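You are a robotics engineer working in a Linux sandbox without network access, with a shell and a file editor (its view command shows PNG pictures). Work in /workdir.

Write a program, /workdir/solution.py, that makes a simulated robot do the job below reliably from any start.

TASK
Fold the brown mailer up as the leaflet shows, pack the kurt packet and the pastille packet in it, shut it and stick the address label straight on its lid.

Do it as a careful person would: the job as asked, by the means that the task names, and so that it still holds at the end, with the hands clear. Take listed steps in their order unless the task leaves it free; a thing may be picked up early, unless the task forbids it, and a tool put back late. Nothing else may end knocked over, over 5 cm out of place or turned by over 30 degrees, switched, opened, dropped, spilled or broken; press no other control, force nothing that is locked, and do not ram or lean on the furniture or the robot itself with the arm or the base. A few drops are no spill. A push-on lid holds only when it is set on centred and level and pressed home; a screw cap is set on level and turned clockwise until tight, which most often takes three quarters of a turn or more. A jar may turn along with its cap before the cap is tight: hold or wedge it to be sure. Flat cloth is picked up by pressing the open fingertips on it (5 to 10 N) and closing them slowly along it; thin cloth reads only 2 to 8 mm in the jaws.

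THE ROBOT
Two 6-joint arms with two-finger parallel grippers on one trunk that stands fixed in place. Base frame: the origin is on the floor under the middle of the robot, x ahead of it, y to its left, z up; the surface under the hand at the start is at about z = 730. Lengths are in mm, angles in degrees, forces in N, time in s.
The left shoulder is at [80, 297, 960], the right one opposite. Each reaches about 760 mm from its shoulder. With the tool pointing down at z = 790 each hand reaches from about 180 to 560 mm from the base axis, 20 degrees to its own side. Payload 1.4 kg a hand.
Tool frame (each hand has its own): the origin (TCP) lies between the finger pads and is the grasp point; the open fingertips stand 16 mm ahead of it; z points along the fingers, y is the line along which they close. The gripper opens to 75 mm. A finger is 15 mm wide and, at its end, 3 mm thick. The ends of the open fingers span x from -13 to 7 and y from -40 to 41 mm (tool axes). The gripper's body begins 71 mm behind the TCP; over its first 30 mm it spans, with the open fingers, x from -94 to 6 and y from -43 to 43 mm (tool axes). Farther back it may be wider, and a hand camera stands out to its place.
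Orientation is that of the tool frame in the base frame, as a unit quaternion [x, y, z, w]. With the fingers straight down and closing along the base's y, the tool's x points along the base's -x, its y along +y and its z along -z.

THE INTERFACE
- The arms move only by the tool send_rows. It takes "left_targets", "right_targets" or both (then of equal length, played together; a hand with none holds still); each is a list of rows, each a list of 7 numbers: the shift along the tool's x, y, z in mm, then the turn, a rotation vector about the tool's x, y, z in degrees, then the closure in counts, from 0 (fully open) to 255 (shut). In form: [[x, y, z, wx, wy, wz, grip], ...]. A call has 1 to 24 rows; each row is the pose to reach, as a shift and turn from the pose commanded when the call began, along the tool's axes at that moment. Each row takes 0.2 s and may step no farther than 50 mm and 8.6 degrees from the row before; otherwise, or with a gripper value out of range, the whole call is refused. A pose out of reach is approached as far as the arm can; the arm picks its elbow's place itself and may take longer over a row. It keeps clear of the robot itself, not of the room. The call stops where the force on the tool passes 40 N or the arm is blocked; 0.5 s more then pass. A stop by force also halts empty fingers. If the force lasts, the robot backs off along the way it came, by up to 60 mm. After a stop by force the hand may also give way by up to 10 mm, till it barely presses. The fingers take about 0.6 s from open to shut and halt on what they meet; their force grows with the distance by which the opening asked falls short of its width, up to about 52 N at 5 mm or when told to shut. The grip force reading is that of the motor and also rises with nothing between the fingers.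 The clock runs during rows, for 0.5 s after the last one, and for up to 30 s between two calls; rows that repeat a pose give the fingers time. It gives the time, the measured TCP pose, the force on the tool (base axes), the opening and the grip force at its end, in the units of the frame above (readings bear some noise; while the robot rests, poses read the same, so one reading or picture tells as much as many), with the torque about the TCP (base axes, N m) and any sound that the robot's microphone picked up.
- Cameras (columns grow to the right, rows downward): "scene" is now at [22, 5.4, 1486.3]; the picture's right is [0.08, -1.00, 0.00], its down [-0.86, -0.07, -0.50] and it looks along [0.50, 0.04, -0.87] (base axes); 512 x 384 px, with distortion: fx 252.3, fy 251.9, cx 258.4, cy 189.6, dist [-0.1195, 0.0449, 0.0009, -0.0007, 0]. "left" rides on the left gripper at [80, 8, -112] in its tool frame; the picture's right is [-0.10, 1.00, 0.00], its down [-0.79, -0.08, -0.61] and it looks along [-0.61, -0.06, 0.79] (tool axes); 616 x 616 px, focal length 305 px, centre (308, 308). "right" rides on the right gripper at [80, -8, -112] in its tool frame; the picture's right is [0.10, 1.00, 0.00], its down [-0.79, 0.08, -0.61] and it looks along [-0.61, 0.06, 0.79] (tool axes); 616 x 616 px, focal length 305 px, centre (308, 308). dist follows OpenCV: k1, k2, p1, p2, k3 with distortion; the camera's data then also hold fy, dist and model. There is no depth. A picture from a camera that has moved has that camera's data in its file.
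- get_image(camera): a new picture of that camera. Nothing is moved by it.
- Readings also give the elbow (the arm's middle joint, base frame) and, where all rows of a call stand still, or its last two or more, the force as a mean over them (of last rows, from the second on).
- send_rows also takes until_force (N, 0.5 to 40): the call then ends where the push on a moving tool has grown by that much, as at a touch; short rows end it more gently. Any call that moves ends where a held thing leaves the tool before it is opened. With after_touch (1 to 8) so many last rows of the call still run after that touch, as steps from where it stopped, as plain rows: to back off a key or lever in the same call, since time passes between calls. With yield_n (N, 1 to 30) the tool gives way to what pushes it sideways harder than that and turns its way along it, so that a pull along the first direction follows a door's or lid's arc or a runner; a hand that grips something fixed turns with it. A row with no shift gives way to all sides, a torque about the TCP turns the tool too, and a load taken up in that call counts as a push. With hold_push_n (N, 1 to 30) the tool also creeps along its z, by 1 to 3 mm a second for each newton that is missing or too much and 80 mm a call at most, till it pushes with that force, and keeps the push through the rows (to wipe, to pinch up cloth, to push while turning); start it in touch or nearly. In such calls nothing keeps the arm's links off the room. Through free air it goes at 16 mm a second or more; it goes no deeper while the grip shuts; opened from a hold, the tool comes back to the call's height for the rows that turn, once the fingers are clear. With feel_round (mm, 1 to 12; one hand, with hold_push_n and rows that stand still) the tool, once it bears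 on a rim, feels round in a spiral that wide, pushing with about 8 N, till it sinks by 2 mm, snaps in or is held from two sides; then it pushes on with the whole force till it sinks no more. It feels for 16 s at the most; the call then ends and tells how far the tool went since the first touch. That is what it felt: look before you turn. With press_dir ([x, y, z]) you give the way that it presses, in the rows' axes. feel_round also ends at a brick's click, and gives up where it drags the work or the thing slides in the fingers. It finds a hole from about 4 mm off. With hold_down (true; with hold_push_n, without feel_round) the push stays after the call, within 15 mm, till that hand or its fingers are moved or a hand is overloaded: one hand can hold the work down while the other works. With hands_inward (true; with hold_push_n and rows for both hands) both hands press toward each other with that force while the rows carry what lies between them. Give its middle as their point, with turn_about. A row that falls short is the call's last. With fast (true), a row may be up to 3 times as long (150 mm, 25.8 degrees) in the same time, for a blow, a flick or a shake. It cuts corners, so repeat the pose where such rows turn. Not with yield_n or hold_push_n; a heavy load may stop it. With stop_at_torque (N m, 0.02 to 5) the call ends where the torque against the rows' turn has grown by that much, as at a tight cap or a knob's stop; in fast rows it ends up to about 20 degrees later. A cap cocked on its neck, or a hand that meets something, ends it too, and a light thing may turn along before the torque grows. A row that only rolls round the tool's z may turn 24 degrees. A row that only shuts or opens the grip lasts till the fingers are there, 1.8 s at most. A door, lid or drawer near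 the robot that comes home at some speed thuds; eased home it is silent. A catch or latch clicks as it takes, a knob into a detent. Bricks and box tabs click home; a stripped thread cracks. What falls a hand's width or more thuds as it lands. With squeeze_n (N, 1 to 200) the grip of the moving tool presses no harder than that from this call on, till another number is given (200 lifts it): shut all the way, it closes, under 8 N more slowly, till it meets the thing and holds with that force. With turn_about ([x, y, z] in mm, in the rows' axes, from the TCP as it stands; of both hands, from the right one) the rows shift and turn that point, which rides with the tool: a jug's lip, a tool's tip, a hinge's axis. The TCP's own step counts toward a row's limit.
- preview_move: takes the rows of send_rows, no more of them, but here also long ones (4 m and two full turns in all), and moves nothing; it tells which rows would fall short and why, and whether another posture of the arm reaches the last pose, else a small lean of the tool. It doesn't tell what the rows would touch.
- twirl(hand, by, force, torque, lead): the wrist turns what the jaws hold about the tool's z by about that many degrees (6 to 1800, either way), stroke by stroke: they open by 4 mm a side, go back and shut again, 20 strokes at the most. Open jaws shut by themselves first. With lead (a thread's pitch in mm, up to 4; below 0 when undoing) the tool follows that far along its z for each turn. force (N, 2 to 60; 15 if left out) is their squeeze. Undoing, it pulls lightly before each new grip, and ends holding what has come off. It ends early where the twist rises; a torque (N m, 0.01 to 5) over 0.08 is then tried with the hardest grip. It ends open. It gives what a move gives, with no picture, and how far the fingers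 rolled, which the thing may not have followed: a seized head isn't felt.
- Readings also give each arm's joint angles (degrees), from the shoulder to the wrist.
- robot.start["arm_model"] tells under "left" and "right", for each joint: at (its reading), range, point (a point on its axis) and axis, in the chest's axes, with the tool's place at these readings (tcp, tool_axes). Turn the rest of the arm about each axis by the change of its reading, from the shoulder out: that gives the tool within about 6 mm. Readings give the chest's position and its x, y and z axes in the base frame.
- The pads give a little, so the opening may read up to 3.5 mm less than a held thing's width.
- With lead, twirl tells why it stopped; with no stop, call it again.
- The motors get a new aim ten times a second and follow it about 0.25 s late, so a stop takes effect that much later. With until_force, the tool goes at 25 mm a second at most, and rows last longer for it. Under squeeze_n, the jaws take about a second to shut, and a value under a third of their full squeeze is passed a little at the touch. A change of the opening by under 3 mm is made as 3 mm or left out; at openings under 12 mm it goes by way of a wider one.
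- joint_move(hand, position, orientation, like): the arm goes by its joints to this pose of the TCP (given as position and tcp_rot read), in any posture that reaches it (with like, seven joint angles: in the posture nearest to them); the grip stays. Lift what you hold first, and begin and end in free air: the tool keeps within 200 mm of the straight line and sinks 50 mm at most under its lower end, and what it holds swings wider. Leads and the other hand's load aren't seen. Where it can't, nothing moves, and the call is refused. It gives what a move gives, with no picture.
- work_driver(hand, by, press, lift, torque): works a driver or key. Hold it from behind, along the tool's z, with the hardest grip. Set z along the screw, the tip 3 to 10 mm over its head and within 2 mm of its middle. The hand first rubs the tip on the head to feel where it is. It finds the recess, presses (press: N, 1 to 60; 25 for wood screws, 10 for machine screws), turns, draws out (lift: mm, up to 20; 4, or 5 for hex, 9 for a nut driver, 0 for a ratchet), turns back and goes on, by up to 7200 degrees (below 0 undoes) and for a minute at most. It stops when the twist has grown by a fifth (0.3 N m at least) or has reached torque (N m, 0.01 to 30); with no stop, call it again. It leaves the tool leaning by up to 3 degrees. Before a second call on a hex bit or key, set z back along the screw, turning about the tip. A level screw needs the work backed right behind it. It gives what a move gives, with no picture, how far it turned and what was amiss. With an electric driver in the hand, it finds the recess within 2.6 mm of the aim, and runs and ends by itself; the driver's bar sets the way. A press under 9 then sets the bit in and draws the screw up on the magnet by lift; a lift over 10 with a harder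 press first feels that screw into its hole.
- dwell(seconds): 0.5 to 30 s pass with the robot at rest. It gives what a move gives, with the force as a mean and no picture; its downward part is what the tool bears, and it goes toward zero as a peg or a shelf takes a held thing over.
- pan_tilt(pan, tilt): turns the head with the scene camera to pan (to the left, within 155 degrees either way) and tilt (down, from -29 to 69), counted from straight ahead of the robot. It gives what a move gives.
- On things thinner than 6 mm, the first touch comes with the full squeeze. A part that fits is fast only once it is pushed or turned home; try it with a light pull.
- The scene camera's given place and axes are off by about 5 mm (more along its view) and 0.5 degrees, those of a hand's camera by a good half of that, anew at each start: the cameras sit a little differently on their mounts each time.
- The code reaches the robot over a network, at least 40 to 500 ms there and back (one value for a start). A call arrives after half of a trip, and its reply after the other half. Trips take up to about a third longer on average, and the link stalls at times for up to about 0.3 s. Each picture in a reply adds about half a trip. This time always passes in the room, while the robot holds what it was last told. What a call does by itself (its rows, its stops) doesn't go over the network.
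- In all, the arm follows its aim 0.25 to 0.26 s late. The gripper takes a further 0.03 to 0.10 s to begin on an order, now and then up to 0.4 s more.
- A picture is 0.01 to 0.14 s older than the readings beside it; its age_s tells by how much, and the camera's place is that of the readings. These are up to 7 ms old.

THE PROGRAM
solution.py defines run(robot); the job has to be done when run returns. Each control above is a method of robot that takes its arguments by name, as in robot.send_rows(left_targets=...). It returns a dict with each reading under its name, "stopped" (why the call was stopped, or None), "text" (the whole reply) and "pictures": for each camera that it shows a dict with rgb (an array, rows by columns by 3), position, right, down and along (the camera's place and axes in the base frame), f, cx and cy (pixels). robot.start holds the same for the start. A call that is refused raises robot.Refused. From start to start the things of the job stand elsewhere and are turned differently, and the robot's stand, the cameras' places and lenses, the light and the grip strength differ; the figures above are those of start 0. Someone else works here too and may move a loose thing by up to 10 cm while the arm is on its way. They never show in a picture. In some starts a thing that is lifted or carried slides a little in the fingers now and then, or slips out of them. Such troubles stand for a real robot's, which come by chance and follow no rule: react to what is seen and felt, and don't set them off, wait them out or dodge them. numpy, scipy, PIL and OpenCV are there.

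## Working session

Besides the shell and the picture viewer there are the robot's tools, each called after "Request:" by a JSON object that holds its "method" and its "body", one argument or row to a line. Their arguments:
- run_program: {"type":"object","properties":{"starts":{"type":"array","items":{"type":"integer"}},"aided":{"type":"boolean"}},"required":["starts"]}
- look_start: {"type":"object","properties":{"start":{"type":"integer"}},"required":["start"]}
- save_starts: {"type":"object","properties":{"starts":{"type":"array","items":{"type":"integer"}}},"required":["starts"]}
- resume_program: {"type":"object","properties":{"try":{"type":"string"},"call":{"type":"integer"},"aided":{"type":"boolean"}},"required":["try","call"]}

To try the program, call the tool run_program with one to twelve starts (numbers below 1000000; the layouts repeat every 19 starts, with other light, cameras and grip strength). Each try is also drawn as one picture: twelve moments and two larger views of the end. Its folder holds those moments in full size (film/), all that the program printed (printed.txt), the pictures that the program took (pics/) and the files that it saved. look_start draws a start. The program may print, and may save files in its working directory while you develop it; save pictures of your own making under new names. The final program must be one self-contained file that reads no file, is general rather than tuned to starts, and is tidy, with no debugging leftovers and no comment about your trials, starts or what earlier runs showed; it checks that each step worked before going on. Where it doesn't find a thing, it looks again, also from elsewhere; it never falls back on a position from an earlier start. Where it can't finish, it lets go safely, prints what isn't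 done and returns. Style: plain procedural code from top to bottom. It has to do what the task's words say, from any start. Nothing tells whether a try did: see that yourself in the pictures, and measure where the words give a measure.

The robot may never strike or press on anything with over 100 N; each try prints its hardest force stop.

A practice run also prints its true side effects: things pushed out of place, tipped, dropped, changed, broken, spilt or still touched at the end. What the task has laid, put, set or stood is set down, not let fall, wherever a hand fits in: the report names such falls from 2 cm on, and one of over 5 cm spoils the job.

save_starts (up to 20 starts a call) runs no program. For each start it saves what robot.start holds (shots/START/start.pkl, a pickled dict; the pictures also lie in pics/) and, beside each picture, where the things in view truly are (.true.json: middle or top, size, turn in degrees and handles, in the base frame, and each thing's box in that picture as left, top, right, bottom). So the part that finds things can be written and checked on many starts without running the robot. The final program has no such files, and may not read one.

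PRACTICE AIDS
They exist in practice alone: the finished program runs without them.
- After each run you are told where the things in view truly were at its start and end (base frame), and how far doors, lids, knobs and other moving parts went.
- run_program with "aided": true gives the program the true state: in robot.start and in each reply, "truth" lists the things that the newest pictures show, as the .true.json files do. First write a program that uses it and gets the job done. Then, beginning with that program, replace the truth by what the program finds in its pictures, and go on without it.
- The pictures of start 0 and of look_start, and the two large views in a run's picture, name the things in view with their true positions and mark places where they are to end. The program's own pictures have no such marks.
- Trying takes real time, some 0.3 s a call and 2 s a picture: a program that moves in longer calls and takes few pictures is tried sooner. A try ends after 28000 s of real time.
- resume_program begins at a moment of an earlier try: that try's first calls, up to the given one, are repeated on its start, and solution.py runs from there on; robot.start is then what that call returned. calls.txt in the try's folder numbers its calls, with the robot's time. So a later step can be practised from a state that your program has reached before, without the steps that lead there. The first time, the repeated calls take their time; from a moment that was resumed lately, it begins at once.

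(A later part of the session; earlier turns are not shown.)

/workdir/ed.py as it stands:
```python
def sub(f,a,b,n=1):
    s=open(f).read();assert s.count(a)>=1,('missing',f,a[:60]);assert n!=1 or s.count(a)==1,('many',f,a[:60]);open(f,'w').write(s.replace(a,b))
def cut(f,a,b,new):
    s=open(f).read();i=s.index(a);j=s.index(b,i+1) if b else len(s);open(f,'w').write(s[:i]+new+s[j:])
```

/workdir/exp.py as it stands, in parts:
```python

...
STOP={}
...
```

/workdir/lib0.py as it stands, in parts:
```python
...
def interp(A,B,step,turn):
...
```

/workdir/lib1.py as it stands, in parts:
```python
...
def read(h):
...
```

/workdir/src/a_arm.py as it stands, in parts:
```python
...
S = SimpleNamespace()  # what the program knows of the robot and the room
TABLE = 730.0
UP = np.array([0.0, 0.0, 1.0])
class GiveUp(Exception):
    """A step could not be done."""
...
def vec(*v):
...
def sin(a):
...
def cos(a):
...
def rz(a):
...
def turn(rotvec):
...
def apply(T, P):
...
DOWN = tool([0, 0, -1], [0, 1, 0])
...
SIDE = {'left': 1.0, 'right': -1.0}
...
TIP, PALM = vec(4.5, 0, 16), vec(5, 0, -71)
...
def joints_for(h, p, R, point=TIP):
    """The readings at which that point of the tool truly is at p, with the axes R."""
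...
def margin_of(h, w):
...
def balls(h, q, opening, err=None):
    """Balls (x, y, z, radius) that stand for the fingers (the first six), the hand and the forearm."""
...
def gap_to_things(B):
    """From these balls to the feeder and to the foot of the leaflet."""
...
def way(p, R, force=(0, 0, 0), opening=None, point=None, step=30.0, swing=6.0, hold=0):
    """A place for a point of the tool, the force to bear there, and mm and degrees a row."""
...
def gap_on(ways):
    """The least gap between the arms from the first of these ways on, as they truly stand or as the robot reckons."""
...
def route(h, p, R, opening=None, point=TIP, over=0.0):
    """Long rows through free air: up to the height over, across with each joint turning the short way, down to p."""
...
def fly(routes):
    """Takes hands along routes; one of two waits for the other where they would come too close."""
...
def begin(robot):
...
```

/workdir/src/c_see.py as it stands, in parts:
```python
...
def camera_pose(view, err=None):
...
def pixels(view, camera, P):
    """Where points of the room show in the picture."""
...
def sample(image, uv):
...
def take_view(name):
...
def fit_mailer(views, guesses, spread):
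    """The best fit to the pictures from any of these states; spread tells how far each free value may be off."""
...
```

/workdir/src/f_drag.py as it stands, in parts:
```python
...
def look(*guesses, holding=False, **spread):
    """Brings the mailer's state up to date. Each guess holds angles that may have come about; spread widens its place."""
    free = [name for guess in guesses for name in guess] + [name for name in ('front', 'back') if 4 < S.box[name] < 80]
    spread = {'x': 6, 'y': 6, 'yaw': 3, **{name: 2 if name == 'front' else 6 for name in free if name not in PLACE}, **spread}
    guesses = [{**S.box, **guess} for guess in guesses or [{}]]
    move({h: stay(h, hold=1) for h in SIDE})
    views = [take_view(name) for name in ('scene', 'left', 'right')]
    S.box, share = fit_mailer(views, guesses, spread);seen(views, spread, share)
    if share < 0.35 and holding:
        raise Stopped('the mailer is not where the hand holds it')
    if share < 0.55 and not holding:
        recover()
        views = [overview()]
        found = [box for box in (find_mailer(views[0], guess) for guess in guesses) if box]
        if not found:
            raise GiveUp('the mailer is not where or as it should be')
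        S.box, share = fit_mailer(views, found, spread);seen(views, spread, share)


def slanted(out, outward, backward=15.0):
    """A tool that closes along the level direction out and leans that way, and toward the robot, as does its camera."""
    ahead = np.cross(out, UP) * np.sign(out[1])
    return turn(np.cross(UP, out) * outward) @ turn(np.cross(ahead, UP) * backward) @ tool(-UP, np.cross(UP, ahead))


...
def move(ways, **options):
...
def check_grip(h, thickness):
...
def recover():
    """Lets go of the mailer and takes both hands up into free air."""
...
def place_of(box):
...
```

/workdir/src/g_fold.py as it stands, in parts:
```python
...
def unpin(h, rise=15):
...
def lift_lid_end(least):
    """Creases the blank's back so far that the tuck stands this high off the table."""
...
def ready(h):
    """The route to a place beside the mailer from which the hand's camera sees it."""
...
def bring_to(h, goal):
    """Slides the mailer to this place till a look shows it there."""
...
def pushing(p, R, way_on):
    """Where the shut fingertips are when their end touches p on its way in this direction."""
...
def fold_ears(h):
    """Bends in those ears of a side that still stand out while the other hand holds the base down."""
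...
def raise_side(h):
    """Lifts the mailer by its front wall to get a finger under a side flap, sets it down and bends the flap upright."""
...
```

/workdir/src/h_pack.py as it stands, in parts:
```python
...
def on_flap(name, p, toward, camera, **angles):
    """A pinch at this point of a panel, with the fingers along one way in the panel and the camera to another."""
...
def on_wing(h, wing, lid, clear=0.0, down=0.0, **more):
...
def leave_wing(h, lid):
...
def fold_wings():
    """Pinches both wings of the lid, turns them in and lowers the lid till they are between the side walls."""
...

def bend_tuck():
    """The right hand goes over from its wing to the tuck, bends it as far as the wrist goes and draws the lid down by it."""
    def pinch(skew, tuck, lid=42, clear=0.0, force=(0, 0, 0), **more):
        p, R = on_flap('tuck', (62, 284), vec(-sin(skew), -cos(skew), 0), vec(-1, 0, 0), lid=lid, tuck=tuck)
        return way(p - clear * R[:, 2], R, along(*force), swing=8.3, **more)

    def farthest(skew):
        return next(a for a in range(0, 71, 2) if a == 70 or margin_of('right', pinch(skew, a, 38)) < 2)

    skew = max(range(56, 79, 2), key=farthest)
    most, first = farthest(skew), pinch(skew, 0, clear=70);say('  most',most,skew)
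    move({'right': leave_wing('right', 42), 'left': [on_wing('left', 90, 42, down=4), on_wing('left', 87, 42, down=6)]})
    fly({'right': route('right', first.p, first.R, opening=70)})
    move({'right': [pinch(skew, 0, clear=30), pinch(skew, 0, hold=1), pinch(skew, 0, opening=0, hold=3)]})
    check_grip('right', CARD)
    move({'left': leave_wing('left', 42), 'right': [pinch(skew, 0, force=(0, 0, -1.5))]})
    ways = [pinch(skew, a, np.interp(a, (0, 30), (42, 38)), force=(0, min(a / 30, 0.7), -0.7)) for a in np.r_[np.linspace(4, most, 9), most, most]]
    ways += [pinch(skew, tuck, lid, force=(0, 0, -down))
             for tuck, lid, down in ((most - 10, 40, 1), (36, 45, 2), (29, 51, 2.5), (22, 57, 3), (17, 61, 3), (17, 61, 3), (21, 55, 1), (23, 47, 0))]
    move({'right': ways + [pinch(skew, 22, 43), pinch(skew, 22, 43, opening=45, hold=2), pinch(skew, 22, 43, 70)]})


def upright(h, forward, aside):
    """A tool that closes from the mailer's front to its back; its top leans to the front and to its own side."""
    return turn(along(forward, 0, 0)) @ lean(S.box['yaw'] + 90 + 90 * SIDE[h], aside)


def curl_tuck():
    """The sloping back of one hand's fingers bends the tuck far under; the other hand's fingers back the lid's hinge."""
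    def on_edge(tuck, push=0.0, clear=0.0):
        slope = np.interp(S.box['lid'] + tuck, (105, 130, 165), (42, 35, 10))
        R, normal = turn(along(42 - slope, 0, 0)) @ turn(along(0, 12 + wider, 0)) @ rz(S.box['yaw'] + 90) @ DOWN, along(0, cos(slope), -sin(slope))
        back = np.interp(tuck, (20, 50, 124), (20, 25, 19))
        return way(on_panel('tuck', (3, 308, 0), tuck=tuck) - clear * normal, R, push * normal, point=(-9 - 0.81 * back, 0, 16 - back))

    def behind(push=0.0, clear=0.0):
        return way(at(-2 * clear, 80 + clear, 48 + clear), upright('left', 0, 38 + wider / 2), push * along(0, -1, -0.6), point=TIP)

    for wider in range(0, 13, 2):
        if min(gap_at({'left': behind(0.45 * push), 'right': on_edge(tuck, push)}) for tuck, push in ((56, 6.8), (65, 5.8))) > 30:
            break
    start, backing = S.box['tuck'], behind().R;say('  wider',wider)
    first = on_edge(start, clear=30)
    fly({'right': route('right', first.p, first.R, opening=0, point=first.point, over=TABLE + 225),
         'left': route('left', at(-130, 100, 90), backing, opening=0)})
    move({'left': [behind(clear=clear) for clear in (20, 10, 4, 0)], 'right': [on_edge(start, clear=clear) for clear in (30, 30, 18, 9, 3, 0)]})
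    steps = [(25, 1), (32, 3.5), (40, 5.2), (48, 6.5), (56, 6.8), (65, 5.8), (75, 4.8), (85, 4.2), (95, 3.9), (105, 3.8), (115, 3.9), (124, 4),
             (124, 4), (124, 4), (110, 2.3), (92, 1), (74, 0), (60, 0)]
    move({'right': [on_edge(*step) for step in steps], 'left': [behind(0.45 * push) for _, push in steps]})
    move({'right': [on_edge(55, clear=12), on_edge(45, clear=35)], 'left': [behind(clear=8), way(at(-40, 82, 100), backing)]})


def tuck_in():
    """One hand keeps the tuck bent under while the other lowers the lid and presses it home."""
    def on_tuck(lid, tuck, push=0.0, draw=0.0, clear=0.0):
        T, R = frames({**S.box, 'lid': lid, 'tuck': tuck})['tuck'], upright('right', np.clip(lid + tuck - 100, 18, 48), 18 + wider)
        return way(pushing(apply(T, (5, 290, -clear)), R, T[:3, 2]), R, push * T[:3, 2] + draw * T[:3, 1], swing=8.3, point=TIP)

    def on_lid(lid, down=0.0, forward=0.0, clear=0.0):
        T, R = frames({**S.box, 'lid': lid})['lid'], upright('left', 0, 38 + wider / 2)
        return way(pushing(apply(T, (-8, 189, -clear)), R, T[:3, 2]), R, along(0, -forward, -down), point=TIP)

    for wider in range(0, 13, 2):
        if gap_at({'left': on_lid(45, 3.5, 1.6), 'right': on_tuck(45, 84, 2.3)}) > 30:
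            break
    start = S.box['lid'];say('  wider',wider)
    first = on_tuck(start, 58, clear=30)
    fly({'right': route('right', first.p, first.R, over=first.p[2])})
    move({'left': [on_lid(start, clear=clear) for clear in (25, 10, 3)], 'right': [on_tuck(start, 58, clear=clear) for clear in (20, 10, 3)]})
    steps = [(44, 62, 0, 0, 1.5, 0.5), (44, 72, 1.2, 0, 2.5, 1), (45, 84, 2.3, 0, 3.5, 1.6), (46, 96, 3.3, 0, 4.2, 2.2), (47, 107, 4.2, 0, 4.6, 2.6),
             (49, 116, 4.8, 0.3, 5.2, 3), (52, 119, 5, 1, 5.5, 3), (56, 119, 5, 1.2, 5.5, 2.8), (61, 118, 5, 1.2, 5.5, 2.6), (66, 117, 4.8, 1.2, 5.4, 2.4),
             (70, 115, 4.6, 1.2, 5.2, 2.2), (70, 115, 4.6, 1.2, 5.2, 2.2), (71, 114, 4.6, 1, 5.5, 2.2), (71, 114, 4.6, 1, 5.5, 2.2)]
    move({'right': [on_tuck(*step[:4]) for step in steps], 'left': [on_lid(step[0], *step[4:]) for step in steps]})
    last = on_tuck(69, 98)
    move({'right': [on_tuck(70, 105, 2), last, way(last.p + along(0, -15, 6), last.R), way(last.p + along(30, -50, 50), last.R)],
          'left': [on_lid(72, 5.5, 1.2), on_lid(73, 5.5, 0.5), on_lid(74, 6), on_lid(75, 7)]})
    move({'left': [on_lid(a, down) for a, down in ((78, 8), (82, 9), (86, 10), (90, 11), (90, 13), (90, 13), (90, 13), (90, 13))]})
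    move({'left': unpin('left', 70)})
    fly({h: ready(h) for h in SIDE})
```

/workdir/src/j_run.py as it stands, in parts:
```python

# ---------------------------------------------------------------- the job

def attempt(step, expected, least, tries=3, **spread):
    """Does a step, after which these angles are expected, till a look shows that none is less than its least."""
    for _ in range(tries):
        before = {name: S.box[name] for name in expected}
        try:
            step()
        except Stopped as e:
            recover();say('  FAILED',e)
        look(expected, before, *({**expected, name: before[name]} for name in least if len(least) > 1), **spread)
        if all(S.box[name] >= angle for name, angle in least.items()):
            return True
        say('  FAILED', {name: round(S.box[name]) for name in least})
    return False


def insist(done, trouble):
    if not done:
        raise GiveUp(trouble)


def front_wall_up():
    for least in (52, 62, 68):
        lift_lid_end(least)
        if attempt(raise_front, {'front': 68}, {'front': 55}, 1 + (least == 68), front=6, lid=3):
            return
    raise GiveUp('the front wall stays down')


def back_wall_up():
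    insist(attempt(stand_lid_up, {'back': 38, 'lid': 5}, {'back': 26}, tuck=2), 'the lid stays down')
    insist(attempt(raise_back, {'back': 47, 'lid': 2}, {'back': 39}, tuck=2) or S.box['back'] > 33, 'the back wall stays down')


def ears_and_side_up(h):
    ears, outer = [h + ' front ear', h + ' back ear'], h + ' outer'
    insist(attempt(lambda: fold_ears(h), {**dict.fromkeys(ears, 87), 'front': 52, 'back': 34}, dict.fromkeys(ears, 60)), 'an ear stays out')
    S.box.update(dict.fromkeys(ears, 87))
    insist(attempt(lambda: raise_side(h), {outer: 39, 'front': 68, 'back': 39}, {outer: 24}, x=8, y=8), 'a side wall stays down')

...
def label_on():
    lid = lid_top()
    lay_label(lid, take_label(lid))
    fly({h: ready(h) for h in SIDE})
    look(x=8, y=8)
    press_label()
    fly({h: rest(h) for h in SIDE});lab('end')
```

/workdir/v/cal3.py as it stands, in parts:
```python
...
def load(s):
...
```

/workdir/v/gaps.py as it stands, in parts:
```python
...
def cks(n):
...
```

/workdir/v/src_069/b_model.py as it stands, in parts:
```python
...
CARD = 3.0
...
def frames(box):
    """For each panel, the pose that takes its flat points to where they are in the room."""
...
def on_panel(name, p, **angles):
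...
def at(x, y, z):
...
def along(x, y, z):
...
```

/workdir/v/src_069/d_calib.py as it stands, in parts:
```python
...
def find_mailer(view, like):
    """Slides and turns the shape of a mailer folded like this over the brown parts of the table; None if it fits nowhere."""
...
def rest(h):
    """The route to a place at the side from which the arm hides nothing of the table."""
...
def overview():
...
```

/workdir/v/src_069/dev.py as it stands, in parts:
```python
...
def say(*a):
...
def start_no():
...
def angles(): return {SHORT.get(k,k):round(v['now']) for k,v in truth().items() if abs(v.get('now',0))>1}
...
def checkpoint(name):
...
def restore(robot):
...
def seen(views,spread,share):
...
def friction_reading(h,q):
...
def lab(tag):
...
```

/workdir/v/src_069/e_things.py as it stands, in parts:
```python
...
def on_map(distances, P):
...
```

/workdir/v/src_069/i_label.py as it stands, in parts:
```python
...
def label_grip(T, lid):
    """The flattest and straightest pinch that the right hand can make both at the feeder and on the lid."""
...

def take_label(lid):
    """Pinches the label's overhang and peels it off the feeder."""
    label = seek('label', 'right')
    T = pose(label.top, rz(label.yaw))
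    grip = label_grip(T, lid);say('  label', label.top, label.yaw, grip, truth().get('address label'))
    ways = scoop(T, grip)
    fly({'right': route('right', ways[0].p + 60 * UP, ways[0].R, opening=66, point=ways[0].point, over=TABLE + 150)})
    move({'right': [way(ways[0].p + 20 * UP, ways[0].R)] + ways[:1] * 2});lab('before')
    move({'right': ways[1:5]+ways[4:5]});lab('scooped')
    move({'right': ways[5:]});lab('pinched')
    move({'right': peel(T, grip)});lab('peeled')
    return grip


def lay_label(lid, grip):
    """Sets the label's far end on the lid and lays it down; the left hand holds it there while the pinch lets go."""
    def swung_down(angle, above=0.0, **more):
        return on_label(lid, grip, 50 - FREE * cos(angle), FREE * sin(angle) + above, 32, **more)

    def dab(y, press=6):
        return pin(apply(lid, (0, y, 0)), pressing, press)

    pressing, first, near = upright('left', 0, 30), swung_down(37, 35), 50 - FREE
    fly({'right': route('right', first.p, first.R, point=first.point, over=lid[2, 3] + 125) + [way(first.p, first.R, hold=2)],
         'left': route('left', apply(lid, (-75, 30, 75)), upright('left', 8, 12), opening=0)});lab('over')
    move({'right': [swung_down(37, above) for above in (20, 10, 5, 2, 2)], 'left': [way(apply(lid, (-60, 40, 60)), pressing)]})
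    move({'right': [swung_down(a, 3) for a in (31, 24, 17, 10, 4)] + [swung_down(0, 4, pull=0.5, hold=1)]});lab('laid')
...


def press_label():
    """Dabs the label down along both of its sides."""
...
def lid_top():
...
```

View /tmp/m.png

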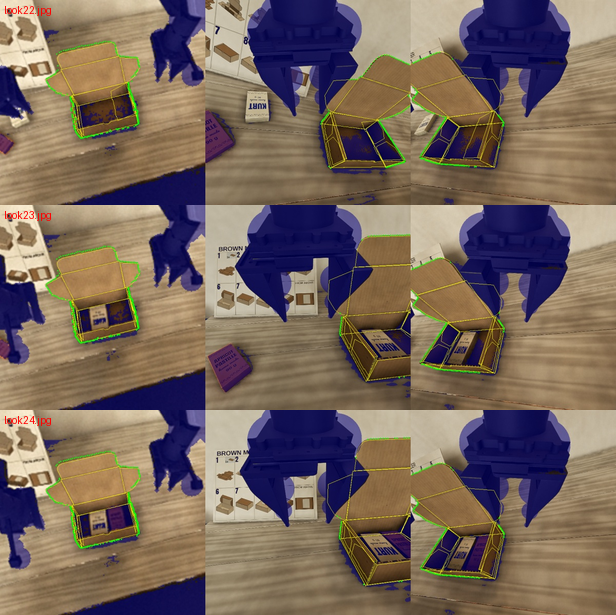

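```bash
cd /workdir; cat > /tmp/e3.py <<'EOF'
from ed import *
H='src/h_pack.py'
cut(H,"def curl_tuck():","\x00END" if 0 else "    move({'right': [on_edge(55, clear=12)",'''def leaning_apart(ways_for):
    """The least lean of the hands away from each other that keeps the arms apart on their ways and within reach."""
    def merit(apart):
        ways = ways_for(apart)
        return min(gap_on(ways) - 30, min(margin_of('left', w) for w in ways['left']) - 8, 3) - apart / 10

    return max(range(0, 13, 2), key=merit)


def curl_tuck():
    """The sloping back of one hand's fingers bends the tuck far under; the other hand's fingers back the lid's hinge."""
    def on_edge(tuck, push=0.0, clear=0.0):
        slope = np.interp(S.box['lid'] + tuck, (105, 130, 165), (42, 35, 10))
        R, normal = turn(along(42 - slope, 0, 0)) @ turn(along(0, 12, 0)) @ rz(S.box['yaw'] + 90) @ DOWN, along(0, cos(slope), -sin(slope))
        back = np.interp(tuck, (20, 50, 124), (20, 25, 19))
        return way(on_panel('tuck', (3, 308, 0), tuck=tuck) - clear * normal, R, push * normal, point=(-9 - 0.81 * back, 0, 16 - back))

    def behind(apart, push=0.0, clear=0.0):
        return way(at(-2 * clear, 80 + clear, 48 + clear), upright('left', -apart, 38), push * along(0, -1, -0.6), point=TIP)

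    def bending(apart):
        steps = [(25, 1), (32, 3.5), (40, 5.2), (48, 6.5), (56, 6.8), (65, 5.8), (75, 4.8), (85, 4.2), (95, 3.9), (105, 3.8), (115, 3.9),
                 (124, 4), (124, 4), (124, 4), (110, 2.3), (92, 1), (74, 0), (60, 0)]
        return {'right': [on_edge(*step) for step in steps], 'left': [behind(apart, 0.45 * push) for _, push in steps]}

    start, apart = min(S.box['tuck'], 25), leaning_apart(bending);say('  apart',apart)
    first, backing = on_edge(start, clear=30), behind(apart).R
    fly({'right': route('right', first.p, first.R, opening=0, point=first.point, over=TABLE + 225),
         'left': route('left', at(-130, 100, 90), backing, opening=0)})
    move({'left': [behind(apart, clear=clear) for clear in (20, 10, 4, 0)], 'right': [on_edge(start, clear=clear) for clear in (30, 30, 18, 9, 3, 0)]})
    move(bending(apart))
''')
sub(H,"'left': [behind(clear=8), way(","'left': [behind(apart, clear=8), way(")
s=open(H).read();s=s[:s.index("def tuck_in():")]+'''def tuck_in():
    """One hand keeps the tuck bent under while the other lowers the lid and presses it home."""
    def on_tuck(apart, lid, tuck, push=0.0, draw=0.0, clear=0.0):
        T, R = frames({**S.box, 'lid': lid, 'tuck': tuck})['tuck'], upright('right', np.clip(lid + tuck - 100, 18 + apart, 48), 18)
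        return way(pushing(apply(T, (5, 290, -clear)), R, T[:3, 2]), R, push * T[:3, 2] + draw * T[:3, 1], swing=8.3, point=TIP)

    def on_lid(apart, lid, down=0.0, forward=0.0, clear=0.0):
        T, R = frames({**S.box, 'lid': lid})['lid'], upright('left', -apart * np.interp(lid, (50, 70), (0.7, 0)), 38)
        return way(pushing(apply(T, (-8, 189, -clear)), R, T[:3, 2]), R, along(0, -forward, -down), point=TIP)

    def lowering(apart):
        steps = [(44, 62, 0, 0, 1.5, 0.5), (44, 72, 1.2, 0, 2.5, 1), (45, 84, 2.3, 0, 3.5, 1.6), (46, 96, 3.3, 0, 4.2, 2.2),
                 (47, 107, 4.2, 0, 4.6, 2.6), (49, 116, 4.8, 0.3, 5.2, 3), (52, 119, 5, 1, 5.5, 3), (56, 119, 5, 1.2, 5.5, 2.8),
                 (61, 118, 5, 1.2, 5.5, 2.6), (66, 117, 4.8, 1.2, 5.4, 2.4), *[(70, 115, 4.6, 1.2, 5.2, 2.2)] * 2, *[(71, 114, 4.6, 1, 5.5, 2.2)] * 2]
        return {'right': [on_tuck(apart, *step[:4]) for step in steps], 'left': [on_lid(apart, step[0], *step[4:]) for step in steps]}

    start, apart = S.box['lid'], leaning_apart(lowering);say('  apart',apart)
    first = on_tuck(apart, start, 58, clear=30)
    fly({'right': route('right', first.p, first.R, opening=0, over=first.p[2])})
    move({'left': [on_lid(apart, start, clear=clear) for clear in (25, 10, 3)],
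          'right': [on_tuck(apart, start, 58, clear=clear) for clear in (20, 10, 3)]})
    move(lowering(apart))
    last = on_tuck(0, 69, 98)
    move({'right': [on_tuck(0, 70, 105, 2), last, way(last.p + along(0, -15, 6), last.R), way(last.p + along(30, -50, 50), last.R)],
          'left': [on_lid(0, *step) for step in ((72, 5.5, 1.2), (73, 5.5, 0.5), (74, 6), (75, 7))]})
    move({'left': [on_lid(0, *step) for step in ((78, 8), (82, 9), (86, 10), (90, 11), *[(90, 13)] * 4)]})
    move({'left': unpin('left', 70)})
    fly({h: ready(h) for h in SIDE})
'''
open(H,'w').write(s)
EOF
python3 /tmp/e3.py; sh mk.sh; sed -i "s/'wider'/'apart'/" v/gaps.py; T=50 python3 v/gaps.py
```

```text
212 hold_ends (47, 12, 8, 8)
212 
212 
224 hold_ends (46, 12, 8, 8)
224 
224 
224 ('  apart', 4); curl_tuck (39, 7, 20, 8); curl_tuck (31, 6, 9, 8)
224 ('  apart', 8); tuck_in (49, 4, 9, 7); tuck_in (31, 8, 5, 3); tuck_in (47, 1, 3, 1)
225 
225 
225 
225 ('  apart', 10); curl_tuck (46, 7, 20, 8); curl_tuck (28, 5, 9, 8)
225 ('  apart', 12); tuck_in (26, 8, 3, 3); tuck_in (42, 1, 3, 3)
227 
227 
227 
227 ('  apart', 4); curl_tuck (47, 7, 20, 8); curl_tuck (31, 6, 9, 8)
227 ('  apart', 2); tuck_in (41, 4, 9, 7); tuck_in (33, 8, 5, 3); tuck_in (49, 1, 3, 1)
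```

```bash
cd /workdir; cat > /tmp/e4.py <<'EOF'
from ed import *
H='src/h_pack.py'
cut(H,"def bend_tuck():","def upright(h, forward, aside):",'''def by_tuck(skew, tuck, lid=42, clear=0.0, force=(0, 0, 0), **more):
    """The right hand's pinch on its end of the tuck."""
    p, R = on_flap('tuck', (62, 284), vec(-sin(skew), -cos(skew), 0), vec(-1, 0, 0), lid=lid, tuck=tuck)
    return way(p - clear * R[:, 2], R, along(*force), swing=8.3, **more)


def take_tuck(skew, tuck, lid):
    first = by_tuck(skew, tuck, lid, 70)
    fly({'right': route('right', first.p, first.R, opening=70)})
    move({'right': [by_tuck(skew, tuck, lid, 30), by_tuck(skew, tuck, lid, hold=1), by_tuck(skew, tuck, lid, opening=0, hold=3)]})
    check_grip('right', CARD)


def leave_tuck(skew, tuck, lid):
    return [by_tuck(skew, tuck, lid), by_tuck(skew, tuck, lid, opening=45, hold=2), by_tuck(skew, tuck, lid, 70)]


def bend_tuck():
    """The right hand goes over from its wing to the tuck, bends it as far as the wrist goes and draws the lid down by it."""
    def farthest(skew):
        return next(a for a in range(0, 71, 2) if a == 70 or margin_of('right', by_tuck(skew, a, 38)) < 4)

    skew = max(range(56, 79, 2), key=farthest)
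    most = farthest(skew);say('  most',most,skew)
    move({'right': leave_wing('right', 42), 'left': [on_wing('left', 90, 42, down=4), on_wing('left', 87, 42, down=6)]})
    take_tuck(skew, 0, 42)
    move({'left': leave_wing('left', 42), 'right': [by_tuck(skew, 0, force=(0, 0, -1.5))]})
    ways = [by_tuck(skew, a, np.interp(a, (0, 30), (42, 38)), force=(0, min(a / 30, 0.7), -0.7)) for a in np.r_[np.linspace(4, most, 9), most, most]]
    ways += [by_tuck(skew, min(tuck, most + 36 - lid), lid, force=(0, 0, -down))
             for tuck, lid, down in ((most - 10, 40, 1), (36, 45, 2), (29, 51, 2.5), (22, 57, 3), (17, 61, 3), (17, 61, 3), (21, 55, 1), (23, 47, 0))]
    move({'right': ways + leave_tuck(skew, 22, 43)})


def reopen():
    """Lifts a lid that has come down with its tuck outside half way again."""
    lid = S.box['lid']
    skew = max(range(56, 79, 2), key=lambda skew: margin_of('right', by_tuck(skew, 90 - lid, lid)))
    take_tuck(skew, 90 - lid, lid)
    move({'right': [by_tuck(skew, 45, 45)] + leave_tuck(skew, 50, 38)})


''')
s=open(H).read();s=s[:s.index("def tuck_in():")]+'''def on_lid(lid, down=0.0, forward=0.0, clear=0.0, apart=0.0):
    """The left hand's shut fingertips on the middle of the lid."""
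    T, R = frames({**S.box, 'lid': lid})['lid'], upright('left', -apart * np.interp(lid, (50, 70), (0.7, 0)), 38)
    return way(pushing(apply(T, (-8, 189, -clear)), R, T[:3, 2]), R, along(0, -forward, -down), point=TIP)


def tuck_in():
    """One hand keeps the tuck bent under while the other lowers the lid, till the tuck is behind the front wall."""
    def on_tuck(apart, lid, tuck, push=0.0, draw=0.0, clear=0.0):
        T, R = frames({**S.box, 'lid': lid, 'tuck': tuck})['tuck'], upright('right', np.clip(lid + tuck - 100, 18 + apart, 48), 18)
        return way(pushing(apply(T, (5, 290, -clear)), R, T[:3, 2]), R, push * T[:3, 2] + draw * T[:3, 1], swing=8.3, point=TIP)

    def lowering(apart):
        steps = [(44, 62, 0, 0, 1.5, 0.5), (44, 72, 1.2, 0, 2.5, 1), (45, 84, 2.3, 0, 3.5, 1.6), (46, 96, 3.3, 0, 4.2, 2.2),
                 (47, 107, 4.2, 0, 4.6, 2.6), (49, 116, 4.8, 0.3, 5.2, 3), (52, 119, 5, 1, 5.5, 3), (56, 119, 5, 1.2, 5.5, 2.8),
                 (61, 118, 5, 1.2, 5.5, 2.6), (66, 117, 4.8, 1.2, 5.4, 2.4), *[(70, 115, 4.6, 1.2, 5.2, 2.2)] * 2, *[(71, 114, 4.6, 1, 5.5, 2.2)] * 2]
        return {'right': [on_tuck(apart, *step[:4]) for step in steps], 'left': [on_lid(step[0], *step[4:], apart=apart) for step in steps]}

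    start, apart = S.box['lid'], leaning_apart(lowering);say('  apart',apart)
    first, above = on_tuck(apart, start, 58, clear=30), on_lid(start, clear=40, apart=apart)
    fly({'right': route('right', first.p, first.R, opening=0, over=first.p[2]), 'left': route('left', above.p, above.R, opening=0, over=above.p[2])})
    move({'left': [on_lid(start, clear=clear, apart=apart) for clear in (25, 10, 3)],
          'right': [on_tuck(apart, start, 58, clear=clear) for clear in (20, 10, 3)]})
    move(lowering(apart))
    last = on_tuck(0, 69, 98)
    move({'right': [on_tuck(0, 70, 105, 2), last, way(last.p + along(0, -15, 6), last.R), way(last.p + along(30, -50, 50), last.R)],
          'left': [on_lid(*step) for step in ((72, 5.5, 1.2), (73, 5.5, 0.5), (74, 6), (75, 7))]})


def press_home():
    if not S.arm['left'].force.any():
        above = on_lid(75, clear=25)
        fly({'left': route('left', above.p, above.R, opening=0) + [on_lid(75, clear=8)]})
    move({'left': [on_lid(*step) for step in ((78, 8), (82, 9), (86, 10), (90, 11), *[(90, 13)] * 4)]})
    move({'left': unpin('left', 70)})
    fly({h: ready(h) for h in SIDE})
'''
open(H,'w').write(s)

F='src/f_drag.py'
cut(F,"    if share < 0.35 and holding:","def slanted(",'''    if share < (0.35 if holding else 0.55):
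        if not holding:
            recover()
            views = [overview()]
        found = [box for box in (find_mailer(views[0], guess) for guess in guesses) if box]
        if not found:
            raise GiveUp('the mailer is not where or as it should be')
        S.box, share = fit_mailer(views, found, spread);seen(views, spread, share)


''')

I='src/i_label.py'
sub(I,"def take_label(lid):","def take_label():")
sub(I,"grip = label_grip(T, lid);","grip = label_grip(T, lid_top());")
sub(I,"def lay_label(lid, grip):","def lay_label(grip):")
sub(I,"    pressing, first, near = upright(","    lid = lid_top()\n    pressing, first, near = upright(")
s=open(I).read()+'''

def label_shows():
    """Whether the middle of the lid is much paler than its sides."""
    view = take_view('scene')
    middle, sides = (np.nanmedian(sample(view.red, pixels(view, camera_pose(view), apply(lid_top(), [(x, y, 0) for x in xs for y in range(-40, 41, 5)]))))
                     for xs in (range(-25, 26, 5), (-75, -70, -65, 65, 70, 75)));say('  label shows',middle,sides)
    return middle < sides - 0.25
'''
open(I,'w').write(s)

open('src/j_run.py','w').write('''

# ---------------------------------------------------------------- the job

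def attempt(step, outcomes, least, tries=3, **spread):
    """Does a step till a look shows that no angle is less than its least; outcomes holds the angles that it may leave."""
    for _ in range(tries):
        before = {name: S.box[name] for name in outcomes[0]}
        try:
            step()
        except Stopped as e:
            recover();say('  FAILED',e)
        look(*outcomes, before, **spread)
        if all(S.box[name] >= angle for name, angle in least.items()):
            return True
        say('  FAILED', {name: round(S.box[name]) for name in least})
    return False


def insist(done, trouble):
    if not done:
        raise GiveUp(trouble)


def front_wall_up():
    for least in (52, 62, 68):
        lift_lid_end(least)
        if attempt(raise_front, [{'front': 68}], {'front': 55}, 1 + (least == 68), front=6, lid=3):
            return
    raise GiveUp('the front wall stays down')


def back_wall_up():
    insist(attempt(stand_lid_up, [{'back': 38, 'lid': 5}], {'back': 26}, tuck=2), 'the lid stays down')
    insist(attempt(raise_back, [{'back': 47, 'lid': 2}], {'back': 39}, tuck=2) or S.box['back'] > 33, 'the back wall stays down')


def ears_and_side_up(h):
    ears, outer = [h + ' front ear', h + ' back ear'], h + ' outer'
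    outcomes = [{**dict(zip(ears, angles)), 'front': 52, 'back': 34} for angles in ((87, 87), (87, 0), (0, 87))]
    insist(attempt(lambda: fold_ears(h), outcomes, dict.fromkeys(ears, 60)), 'an ear stays out')
    S.box.update(dict.fromkeys(ears, 87))
    insist(attempt(lambda: raise_side(h), [{outer: 39, 'front': 68, 'back': 39}], {outer: 24}, x=8, y=8), 'a side wall stays down')


def lock(h, step):
    names = [h + ' outer', h + ' top', h + ' inner', 'front', 'back']
    rolled, sprung = (90, 85, 93, 87, 89), (50, 33, 70, 68, 42) if h == 'left' else (50, 33, 70, 87, 89)
    for _ in range(4):
        before = [S.box[name] for name in names]
        try:
            step()
        except Stopped as e:
            recover();say('  FAILED',e)
        look(*(dict(zip(names, angles)) for angles in (rolled, sprung, before)), x=8, y=8, yaw=4)
        if h in S.locked and S.box[h + ' outer'] > 80:
            S.box.update(zip(names, rolled))
            return
        S.locked.discard(h);say('  FAILED lock')
    raise GiveUp('a side wall would not lock')


def wings_and_tuck():
    names = ['left wing', 'right wing', 'lid', 'tuck']
    outcomes = [dict(zip(names, angles)) for angles in ((87, 87, 41, 20), (55, 55, 10, 0))]
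    insist(attempt(lambda: (fold_wings(), bend_tuck()), outcomes, dict(zip(names, (70, 70, 28))), x=8, y=8, yaw=4), 'the wings are not between the walls')
    S.box.update(dict.fromkeys(names[:2], 87))


def lid_shut():
    outcomes = [{'lid': 90, 'tuck': 89}, {'lid': 63, 'tuck': 57}]
    for _ in range(4):
        if 50 < S.box['lid'] < 73:
            attempt(reopen, [{'lid': 40, 'tuck': 55}], {'lid': 0}, 1)
        if S.box['tuck'] < 45:
            insist(attempt(curl_tuck, [{'tuck': 61, 'lid': 37}], {'tuck': 45}), 'the tuck stays straight')
        if attempt(lambda: (S.box['lid'] > 73 or tuck_in(), press_home()), outcomes, {'lid': 84, 'tuck': 75}, 1, x=8, y=8, yaw=4):
            S.box.update(outcomes[0])
            return
    raise GiveUp('the lid would not shut')


def label_on():
    for _ in range(3):
        grip = take_label()
        look(holding=True)
        lay_label(grip)
        fly({h: ready(h) for h in SIDE})
        look(x=8, y=8)
        if label_shows():
            press_label()
            return
    raise GiveUp('the label could not be taken')


def hands_clear():
    fly({h: rest(h) for h in SIDE});lab('end')
    insist(label_shows(), 'the label is not on the lid')


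STAGES = (('laying the blank ready', get_ready),
          ('raising the front wall', front_wall_up),
          ('raising the back wall', back_wall_up),
          ('turning the mailer', carry_round),
          ('folding the right ears and side', lambda: ears_and_side_up('right')),
          ('sliding the mailer over', lambda: bring_to('right', S.place_for['left'])),
          ('folding the left ears and side', lambda: ears_and_side_up('left')),
          ('locking the left side', lambda: lock('left', lock_left_side)),
          ('locking the right side', lambda: lock('right', lock_right_side)),
          ('packing', pack_both),
          ('folding the wings and the tuck', wings_and_tuck),
          ('shutting the lid', lid_shut),
          ('sticking the label on', label_on),
          ('the last check', hands_clear))


def do(stage):
    try:
        stage()
    except Stopped as e:
        recover();say('  FAILED stage',e)
        stage()


def run(robot):
    begin(robot)
    for k, (_, stage) in enumerate(STAGES):
        try:
            do(stage)
        except (GiveUp, robot.Refused) as trouble:
            recover()
            print('Gave up: %s. Not done: %s.' % (trouble, ', '.join(name for name, _ in STAGES[k:])))
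            return
    print('The mailer is folded, packed, shut and labelled.')
''')
open('exp.py','w').write('''
NAMES='ready front back carry sideR shift sideL lockL lockR pack wings shut label clear'.split()
STEPS=[(n,f) for n,(_,f) in zip(NAMES,STAGES)]
TRACE={}
SPLIT=[0,9,-6,99]
STOP={}
def work():
    for k,(name,f) in enumerate(STEPS):
        if k<getattr(S,'stage',0): continue
        S.trace=TRACE.get(name,0);S.only=None
        do(f);S.stage=k+1;checkpoint(name);say('   ',str(angles()).replace("'",'').replace(': ',''))
        if STOP.get(start_no())==name: return
def run(robot):
    begin(robot);restore(robot)
    try: work()
    except (GiveUp,robot.Refused) as e: say('GAVE UP',e,S.last['time_s'],S.last.get('stopped'))
''')
EOF
python3 /tmp/e4.py; sh mk.sh; cat v/mock.py; sh mocks.sh 0 1 5 10
```

```text
# smoke test: runs solution.py against an ideal robot that shows stale pictures; catches crashes only
import sys,pickle,numpy as np,os,copy
start=sys.argv[1];t0=float(sys.argv[2]) if len(sys.argv)>2 else 0
os.makedirs(f'/tmp/mock_start{start}',exist_ok=True);os.chdir(f'/tmp/mock_start{start}');os.system('rm -f log.txt')
G={};exec(compile(open('/workdir/solution.py').read(),'solution.py','exec'),G);S=G['S']
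class R:
    class Refused(Exception): pass
    def __init__(s):
        s.start=pickle.load(open(f'/workdir/shots/{int(start)%19}/start.pkl','rb'));s.start['time_s']=t0;s.start.setdefault('truth',[]);s.t=t0;s.n=0;s.pics=0;s.T=None
    def reply(s):
        r=dict(s.start);r.update(text='click click',stopped=None,time_s=round(s.t,1));s.n+=1
        for h,T in s.T.items():
            r[h+'_joint angles']=np.insert(G['plain_joints'](h,T),2,0).tolist();r[h+'_gripper_width']=s.w[h]
        return r
    def init(s):
        if s.T is None: s.T={h:S.arm[h].sent for h in G['SIDE']};s.w={h:S.arm[h].opening for h in G['SIDE']}
    def send_rows(s,left_targets=None,right_targets=None,**o):
        s.init()
        for h,rows in(('left',left_targets),('right',right_targets)):
            if rows:
                assert len(rows)<=24;r=np.array(rows[-1],float);s.T[h]=s.T[h]@G['pose'](r[:3],G['turn'](r[3:6]));s.w[h]=max(51 if o.get('squeeze_n')==25 or (s.w[h]==51 and r[6]==255) else 7,75*(1-r[6]/255));n=len(rows)
        s.t+=.2*n+.7;return s.reply()
    def get_image(s,camera):
        s.init();s.t+=.15;s.pics+=1;p=overview_picture() if OV and camera=='scene' else dict(s.start['pictures'][camera])
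        if camera!='scene':
            C=s.T[camera]@S.mount[camera];p.update(position=C[:3,3],right=C[:3,0],down=C[:3,1],along=C[:3,2])
        return {'pictures':{camera:p}}
    def joint_move(s,**k): s.t+=1.2;return s.reply()
    def dwell(s,seconds): s.init();s.t+=seconds;return s.reply()
    def pan_tilt(s,**k): s.t+=1;return s.reply()
def fit(views,guesses,spread):
    b=dict(guesses[0])
    if spread.get('x')==20: b.update({n:b[n]+.9*G['wrap'](g-b[n]) for n,g in zip(G['PLACE'],S.first_place)} if np.abs(G['wrap'](G['place_of'](b)-S.first_place)).max()<40 else {})
    return b,1.0
G['fit_mailer']=fit
LAY=pickle.load(open('/workdir/v/layouts.pkl','rb'))[int(start)%19]
import glob,json
from PIL import Image
OV=[f for f in sorted(glob.glob('/workdir/runs/06[3-9]_start*/pics/002_scene.png')) if int(f.split('start')[1].split('/')[0])%19==int(start)%19]
def overview_picture():
    j=json.load(open(OV[-1][:-4]+'.json'));j=j.get('camera',j);return {**{k:np.array(v) if isinstance(v,list) else v for k,v in j.items()},'rgb':np.array(Image.open(OV[-1]).convert('RGB'))}
def cal(poses):
    if not getattr(S,'box',None): S.box=G['flat_blank'](*LAY['brown mailer']['centre'][:2],LAY['brown mailer']['yaw'])
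    S.overview=G['overview']()
    for k,pair in enumerate(zip(*map(poses,G['SIDE']))): G['fly']({h:G['route'](h,p,R,opening=75,over=730+(0 if k else 150))+[G['way'](p,R,hold=1)] for h,(p,R) in zip(G['SIDE'],pair)})
    G['overview']()
G['calibrate_on_blank']=cal
import itertools;cnt=itertools.count()
G['redness_inside']=lambda:np.full(900,(0,-1,1)[min(next(cnt),2)])
G['true_box']=lambda:dict(S.box)
_ft=G['find_thing']
def ft(view,name,floor=730,near=None):
    if name in getattr(S,'things',{}) and S.things[name]: return S.things[name]
    t=pickle.load(open('/workdir/v/layouts.pkl','rb'))[int(start)%19][name.replace('label','address label')]
    return G['SimpleNamespace'](top=np.r_[t['centre'][:2],730+G['LOOKS'][name].height],yaw=t['yaw'],score=1)
G['find_thing']=ft
G['truth']=lambda _t=G['truth']:{**{n:{'centre':[0,0,0],'yaw':0} for n in G['PACKETS']},**_t()}  # clicks
G['checkpoint']=lambda name:G['say']('GRAZE ---- done',name,S.last['time_s'])
r=R();G['run'](r);print('mock ok: %.0f s, %d calls, %d pictures'%(r.t-t0,r.n,r.pics));os.system('grep -aE "beyond|GAVE|GRAZE" log.txt | head -%s'%os.environ.get('N',8))
== 0 places [410. -15.  -4.] {'right': ([430.,  65., -90.]), 'left': ([430., -35., -90.])}
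  GRAZE feeder t53 cal gap 13 at [  88. -256.   85.]
  GRAZE feeder t56 cal gap 17 at [  89. -253.   87.]
  GRAZE friction t408 move left 3559 [ 13.  79.  13.  82.  52. -73.] curl_tuck
  GRAZE friction t410 move left 47 [ 20.  71.  36.  62.  53. -64.] curl_tuck
  GRAZE friction t417 move left 67 [ 18.  73.  30.  67.  52. -67.] curl_tuck
  GRAZE friction t418 move left 56 [ 16.  66.  33.  73.  52. -69.] look
GAVE UP the label could not be taken 560.6 None
== 1 places [410.   -2.5  -4. ] {'right': ([430., 110., -90.]), 'left': ([430. , -22.5, -90. ])}
  GRAZE feeder t75 cal gap 16 at [  49. -237.   89.]
  GRAZE feeder t78 cal gap 21 at [  41. -241.   96.]
  GRAZE friction t430 move left 3559 [ 13.  79.  13.  82.  52. -73.] curl_tuck
  GRAZE friction t432 move left 47 [ 20.  71.  36.  62.  53. -64.] curl_tuck
  GRAZE friction t439 move left 67 [ 18.  73.  30.  67.  52. -67.] curl_tuck
  GRAZE friction t440 move left 56 [ 16.  66.  33.  73.  52. -69.] look
GAVE UP the label could not be taken 581.8 None
== 5 places [410.  35.  -4.] {'right': ([430., 140., -90.]), 'left': ([430. ,   2.5, -90. ])}
  GRAZE friction t367 move left 50 [-17.  64.  35.  67. 112.  59.] take_packet
  GRAZE friction t415 move left 3559 [ 13.  79.  13.  82.  52. -73.] curl_tuck
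  GRAZE friction t418 move left 47 [ 20.  71.  36.  62.  53. -64.] curl_tuck
  GRAZE friction t424 move left 67 [ 18.  73.  30.  67.  52. -67.] curl_tuck
  GRAZE friction t426 move left 56 [ 16.  66.  33.  73.  52. -69.] look
GAVE UP the label could not be taken 566.2 None
== 10 places [410.  85.  -4.] {'right': ([430., 185., -90.]), 'left': ([430. ,  52.5, -90. ])}
  GRAZE feeder t67 cal gap 21 at [ 113. -224.   87.]
  GRAZE feeder t69 cal gap 18 at [ 104. -237.   91.]
  GRAZE feeder t71 cal gap 22 at [  92. -251.   97.]
  GRAZE friction t188 move right 45 [37. 75. 38. 35. 77. 45.] fold_ears
  GRAZE feeder t414 bend_tuck gap 21 at [204. -28.  79.]
  GRAZE friction t426 move left 3559 [ 13.  79.  13.  82.  52. -73.] curl_tuck
  GRAZE friction t429 move left 47 [ 20.  71.  36.  62.  53. -64.] curl_tuck
  GRAZE friction t435 move left 67 [ 18.  73.  30.  67.  52. -67.] curl_tuck
  GRAZE friction t436 move left 56 [ 16.  66.  33.  73.  52. -69.] look
GAVE UP the label could not be taken 577.5 None
```

```bash
cd /workdir; cat > /tmp/g.py <<'EOF'
import sys;sys.path.insert(0,'/workdir/v')
from gaps import *
def curl(fw,ls,roll,dz=0,rr=0):
    def on_edge(tuck, push=0.0, clear=0.0):
        slope = np.interp(S.box['lid'] + tuck, (105, 130, 165), (42, 35, 10))
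        R, normal = turn(along(42 - slope+rr*(slope>36), 0, 0)) @ turn(along(0, 12 , 0)) @ rz(S.box['yaw'] + 90) @ DOWN, along(0, cos(slope), -sin(slope))
        back = np.interp(tuck, (20, 50, 124), (20, 25, 19))
        return way(on_panel('tuck', (3, 308, 0), tuck=tuck) - clear * normal, R, push * normal, point=(-9 - 0.81 * back, 0, 16 - back))
    def behind(push=0.0, clear=0.0):
        return way(at(-2 * clear, 80 + clear, 48 + clear+dz), upright('left', fw, 38 + ls)@rz(roll), push * along(0, -1, -0.6), point=TIP)
    steps = [(25, 1), (32, 3.5), (40, 5.2), (48, 6.5), (56, 6.8), (65, 5.8), (75, 4.8), (85, 4.2), (95, 3.9), (105, 3.8), (115, 3.9), (124, 4)]
    W={'right': [on_edge(*step) for step in steps], 'left': [behind(0.45 * push) for _, push in steps]}
    w=behind(clear=20);q=joints_for('left',w.p,w.R)
    return '%d/%d,%d/f%d'%(gap_on(W),*[min(margin_of(h,w) for w in W[h]) for h in SIDE],friction_reading('left',q))
opts=[(0,0,0),(-5,0,0),(0,0,12),(0,0,-12),(0,0,24),(0,0,-24),(0,8,24),(0,8,-24),(0,0,0,-10),(0,0,0,0,4),(0,14,0)]
print(opts)
for n in (224,225,227,0):
    vars(S).update(pickle.load(open(f'/workdir/ck/{n or 224}_{float(cks(n or 224)["wings"]):.1f}.pkl','rb')))
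    if not n: S.err={h:np.zeros(18) for h in SIDE};S.box.update(x=463,y=40,yaw=-90)
    print(n,round(S.box['lid']),place_of(S.box),*[curl(*o) for o in opts])
EOF
python3 /tmp/g.py
```

```text
[(0, 0, 0), (-5, 0, 0), (0, 0, 12), (0, 0, -12), (0, 0, 24), (0, 0, -24), (0, 8, 24), (0, 8, -24), (0, 0, 0, -10), (0, 0, 0, 0, 4), (0, 14, 0)]
224 42 [461.1  35.2 -90.7] 29/31,22/f35 36/16,22/f1225 22/37,22/f28 39/25,22/f49 22/27,22/f24 43/18,22/f159 27/27,22/f22 57/28,22/f48 34/32,22/f34 32/31,27/f35 37/39,22/f26
225 43 [457.5  38.5 -91.5] 13/42,20/f26 21/30,20/f39 4/45,20/f23 26/36,20/f30 5/33,20/f21 41/31,20/f36 10/33,20/f19 43/38,20/f30 19/42,20/f25 15/42,26/f26 20/38,20/f22
227 43 [461.9  33.9 -91.4] 27/29,22/f40 35/11,22/f2630 17/35,22/f31 41/22,22/f72 18/30,22/f26 52/14,22/f2587 23/30,22/f23 59/24,22/f76 33/30,22/f38 30/29,27/f40 37/36,22/f29
0 42 [463.  40. -90.] 23/33,20/f33 30/18,20/f259 16/39,20/f27 36/27,20/f45 16/30,20/f24 47/20,20/f93 23/30,20/f22 53/29,20/f44 31/34,20/f32 27/33,26/f33 32/38,20/f25
```

```bash
cd /workdir; python3 -c "
import pickle
L=pickle.load(open('v/layouts.pkl','rb'))
print(list(L[0].keys()))
for k in range(19): print(k,[ (v['centre'],v.get('size'),v.get('yaw'),v.get('tilt')) for n,v in L[k].items() if 'leaf' in n])
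"; sed -i 's/^opts=.*/opts=[(0,0,0),(0,10,-6),(0,14,0),(0,14,-6),(0,14,-12),(0,14,-6,-5),(4,14,-12,-4),(0,18,-8)]/' /tmp/g.py; python3 /tmp/g.py
```

```text
['brown mailer', 'kurt packet', 'brown mailer inside', 'pastille packet', 'address label', 'brown mailer right wall top', 'brown mailer right inner wall', 'brown mailer right outer wall', 'brown mailer right front ear', 'brown mailer left front ear', 'brown mailer front wall', 'brown mailer right back ear', 'brown mailer left outer wall', 'brown mailer left wall top', 'brown mailer left inner wall', 'brown mailer back wall']
0 []
1 []
2 []
3 []
4 []
5 []
6 []
7 []
8 []
9 []
10 []
11 []
12 []
13 []
14 []
15 []
16 []
17 []
18 []
[(0, 0, 0), (0, 10, -6), (0, 14, 0), (0, 14, -6), (0, 14, -12), (0, 14, -6, -5), (4, 14, -12, -4), (0, 18, -8)]
224 42 [461.1  35.2 -90.7] 29/31,22/f35 38/38,22/f30 37/39,22/f26 41/39,22/f28 47/38,22/f30 44/39,22/f28 44/40,22/f24 47/35,22/f27
225 43 [457.5  38.5 -91.5] 13/42,20/f26 22/41,20/f24 20/38,20/f22 25/37,20/f23 31/37,20/f24 28/37,20/f23 27/39,20/f21 32/33,20/f23
227 43 [461.9  33.9 -91.4] 27/29,22/f40 38/35,22/f34 37/36,22/f29 42/36,22/f32 49/35,22/f35 45/36,22/f31 44/37,22/f26 49/32,22/f31
0 42 [463.  40. -90.] 23/33,20/f33 33/39,20/f29 32/38,20/f25 37/38,20/f27 43/38,20/f29 40/38,20/f27 39/39,20/f24 43/34,20/f26
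```

```bash
cd /workdir; cat > /tmp/g2.py <<'EOF'
import sys;sys.path.insert(0,'/workdir/v')
from gaps import *
ims=[]
for n in (209,210,212,213,214,216,218,219,220,224,225,227):
    vars(S).update(pickle.load(open(f'/workdir/ck/{n}_{float(cks(n)["ready"]):.1f}.pkl','rb')))
    V,*_=pickle.load(open(sorted(glob.glob(f'/workdir/runs/065_start{n}/look*.pkl'))[1],'rb'));v=V[0]
    xs,ys=np.arange(760,380,-1.5),np.arange(520,-80,-1.5);X,Y=np.meshgrid(xs,ys,indexing='ij');uv=pixels(v,camera_pose(v),np.stack([X,Y,0*X+730],-1)).astype(np.float32)
    im=cv2.remap(v.rgb,uv[...,0],uv[...,1],cv2.INTER_LINEAR)
    im[on_map(S.clear,np.stack([X,Y],-1))<2]//=np.array([1,1,2],np.uint8)
    S.box.update(x=463,y=40,yaw=-90)
    B=balls('left',joints_for('left',at(0,80,48),upright('left',0,52)@rz(-6)),0)
    for b in B: cv2.circle(im,(int((520-b[1])/1.5),int((760-b[0])/1.5)),int(b[3]/1.5),(255,0,0) if b[2]<830 else (0,160,0),1)
    cv2.putText(im,'%d %d'%(n,gap_to_things(B)),(5,245),0,.6,(0,0,255),2);ims.append(im)
cv2.imwrite('/tmp/m.png',np.vstack([np.hstack(ims[i:i+4]) for i in(0,4,8)])[...,::-1])
EOF
python3 /tmp/g2.py
```

```text
(no output)
```

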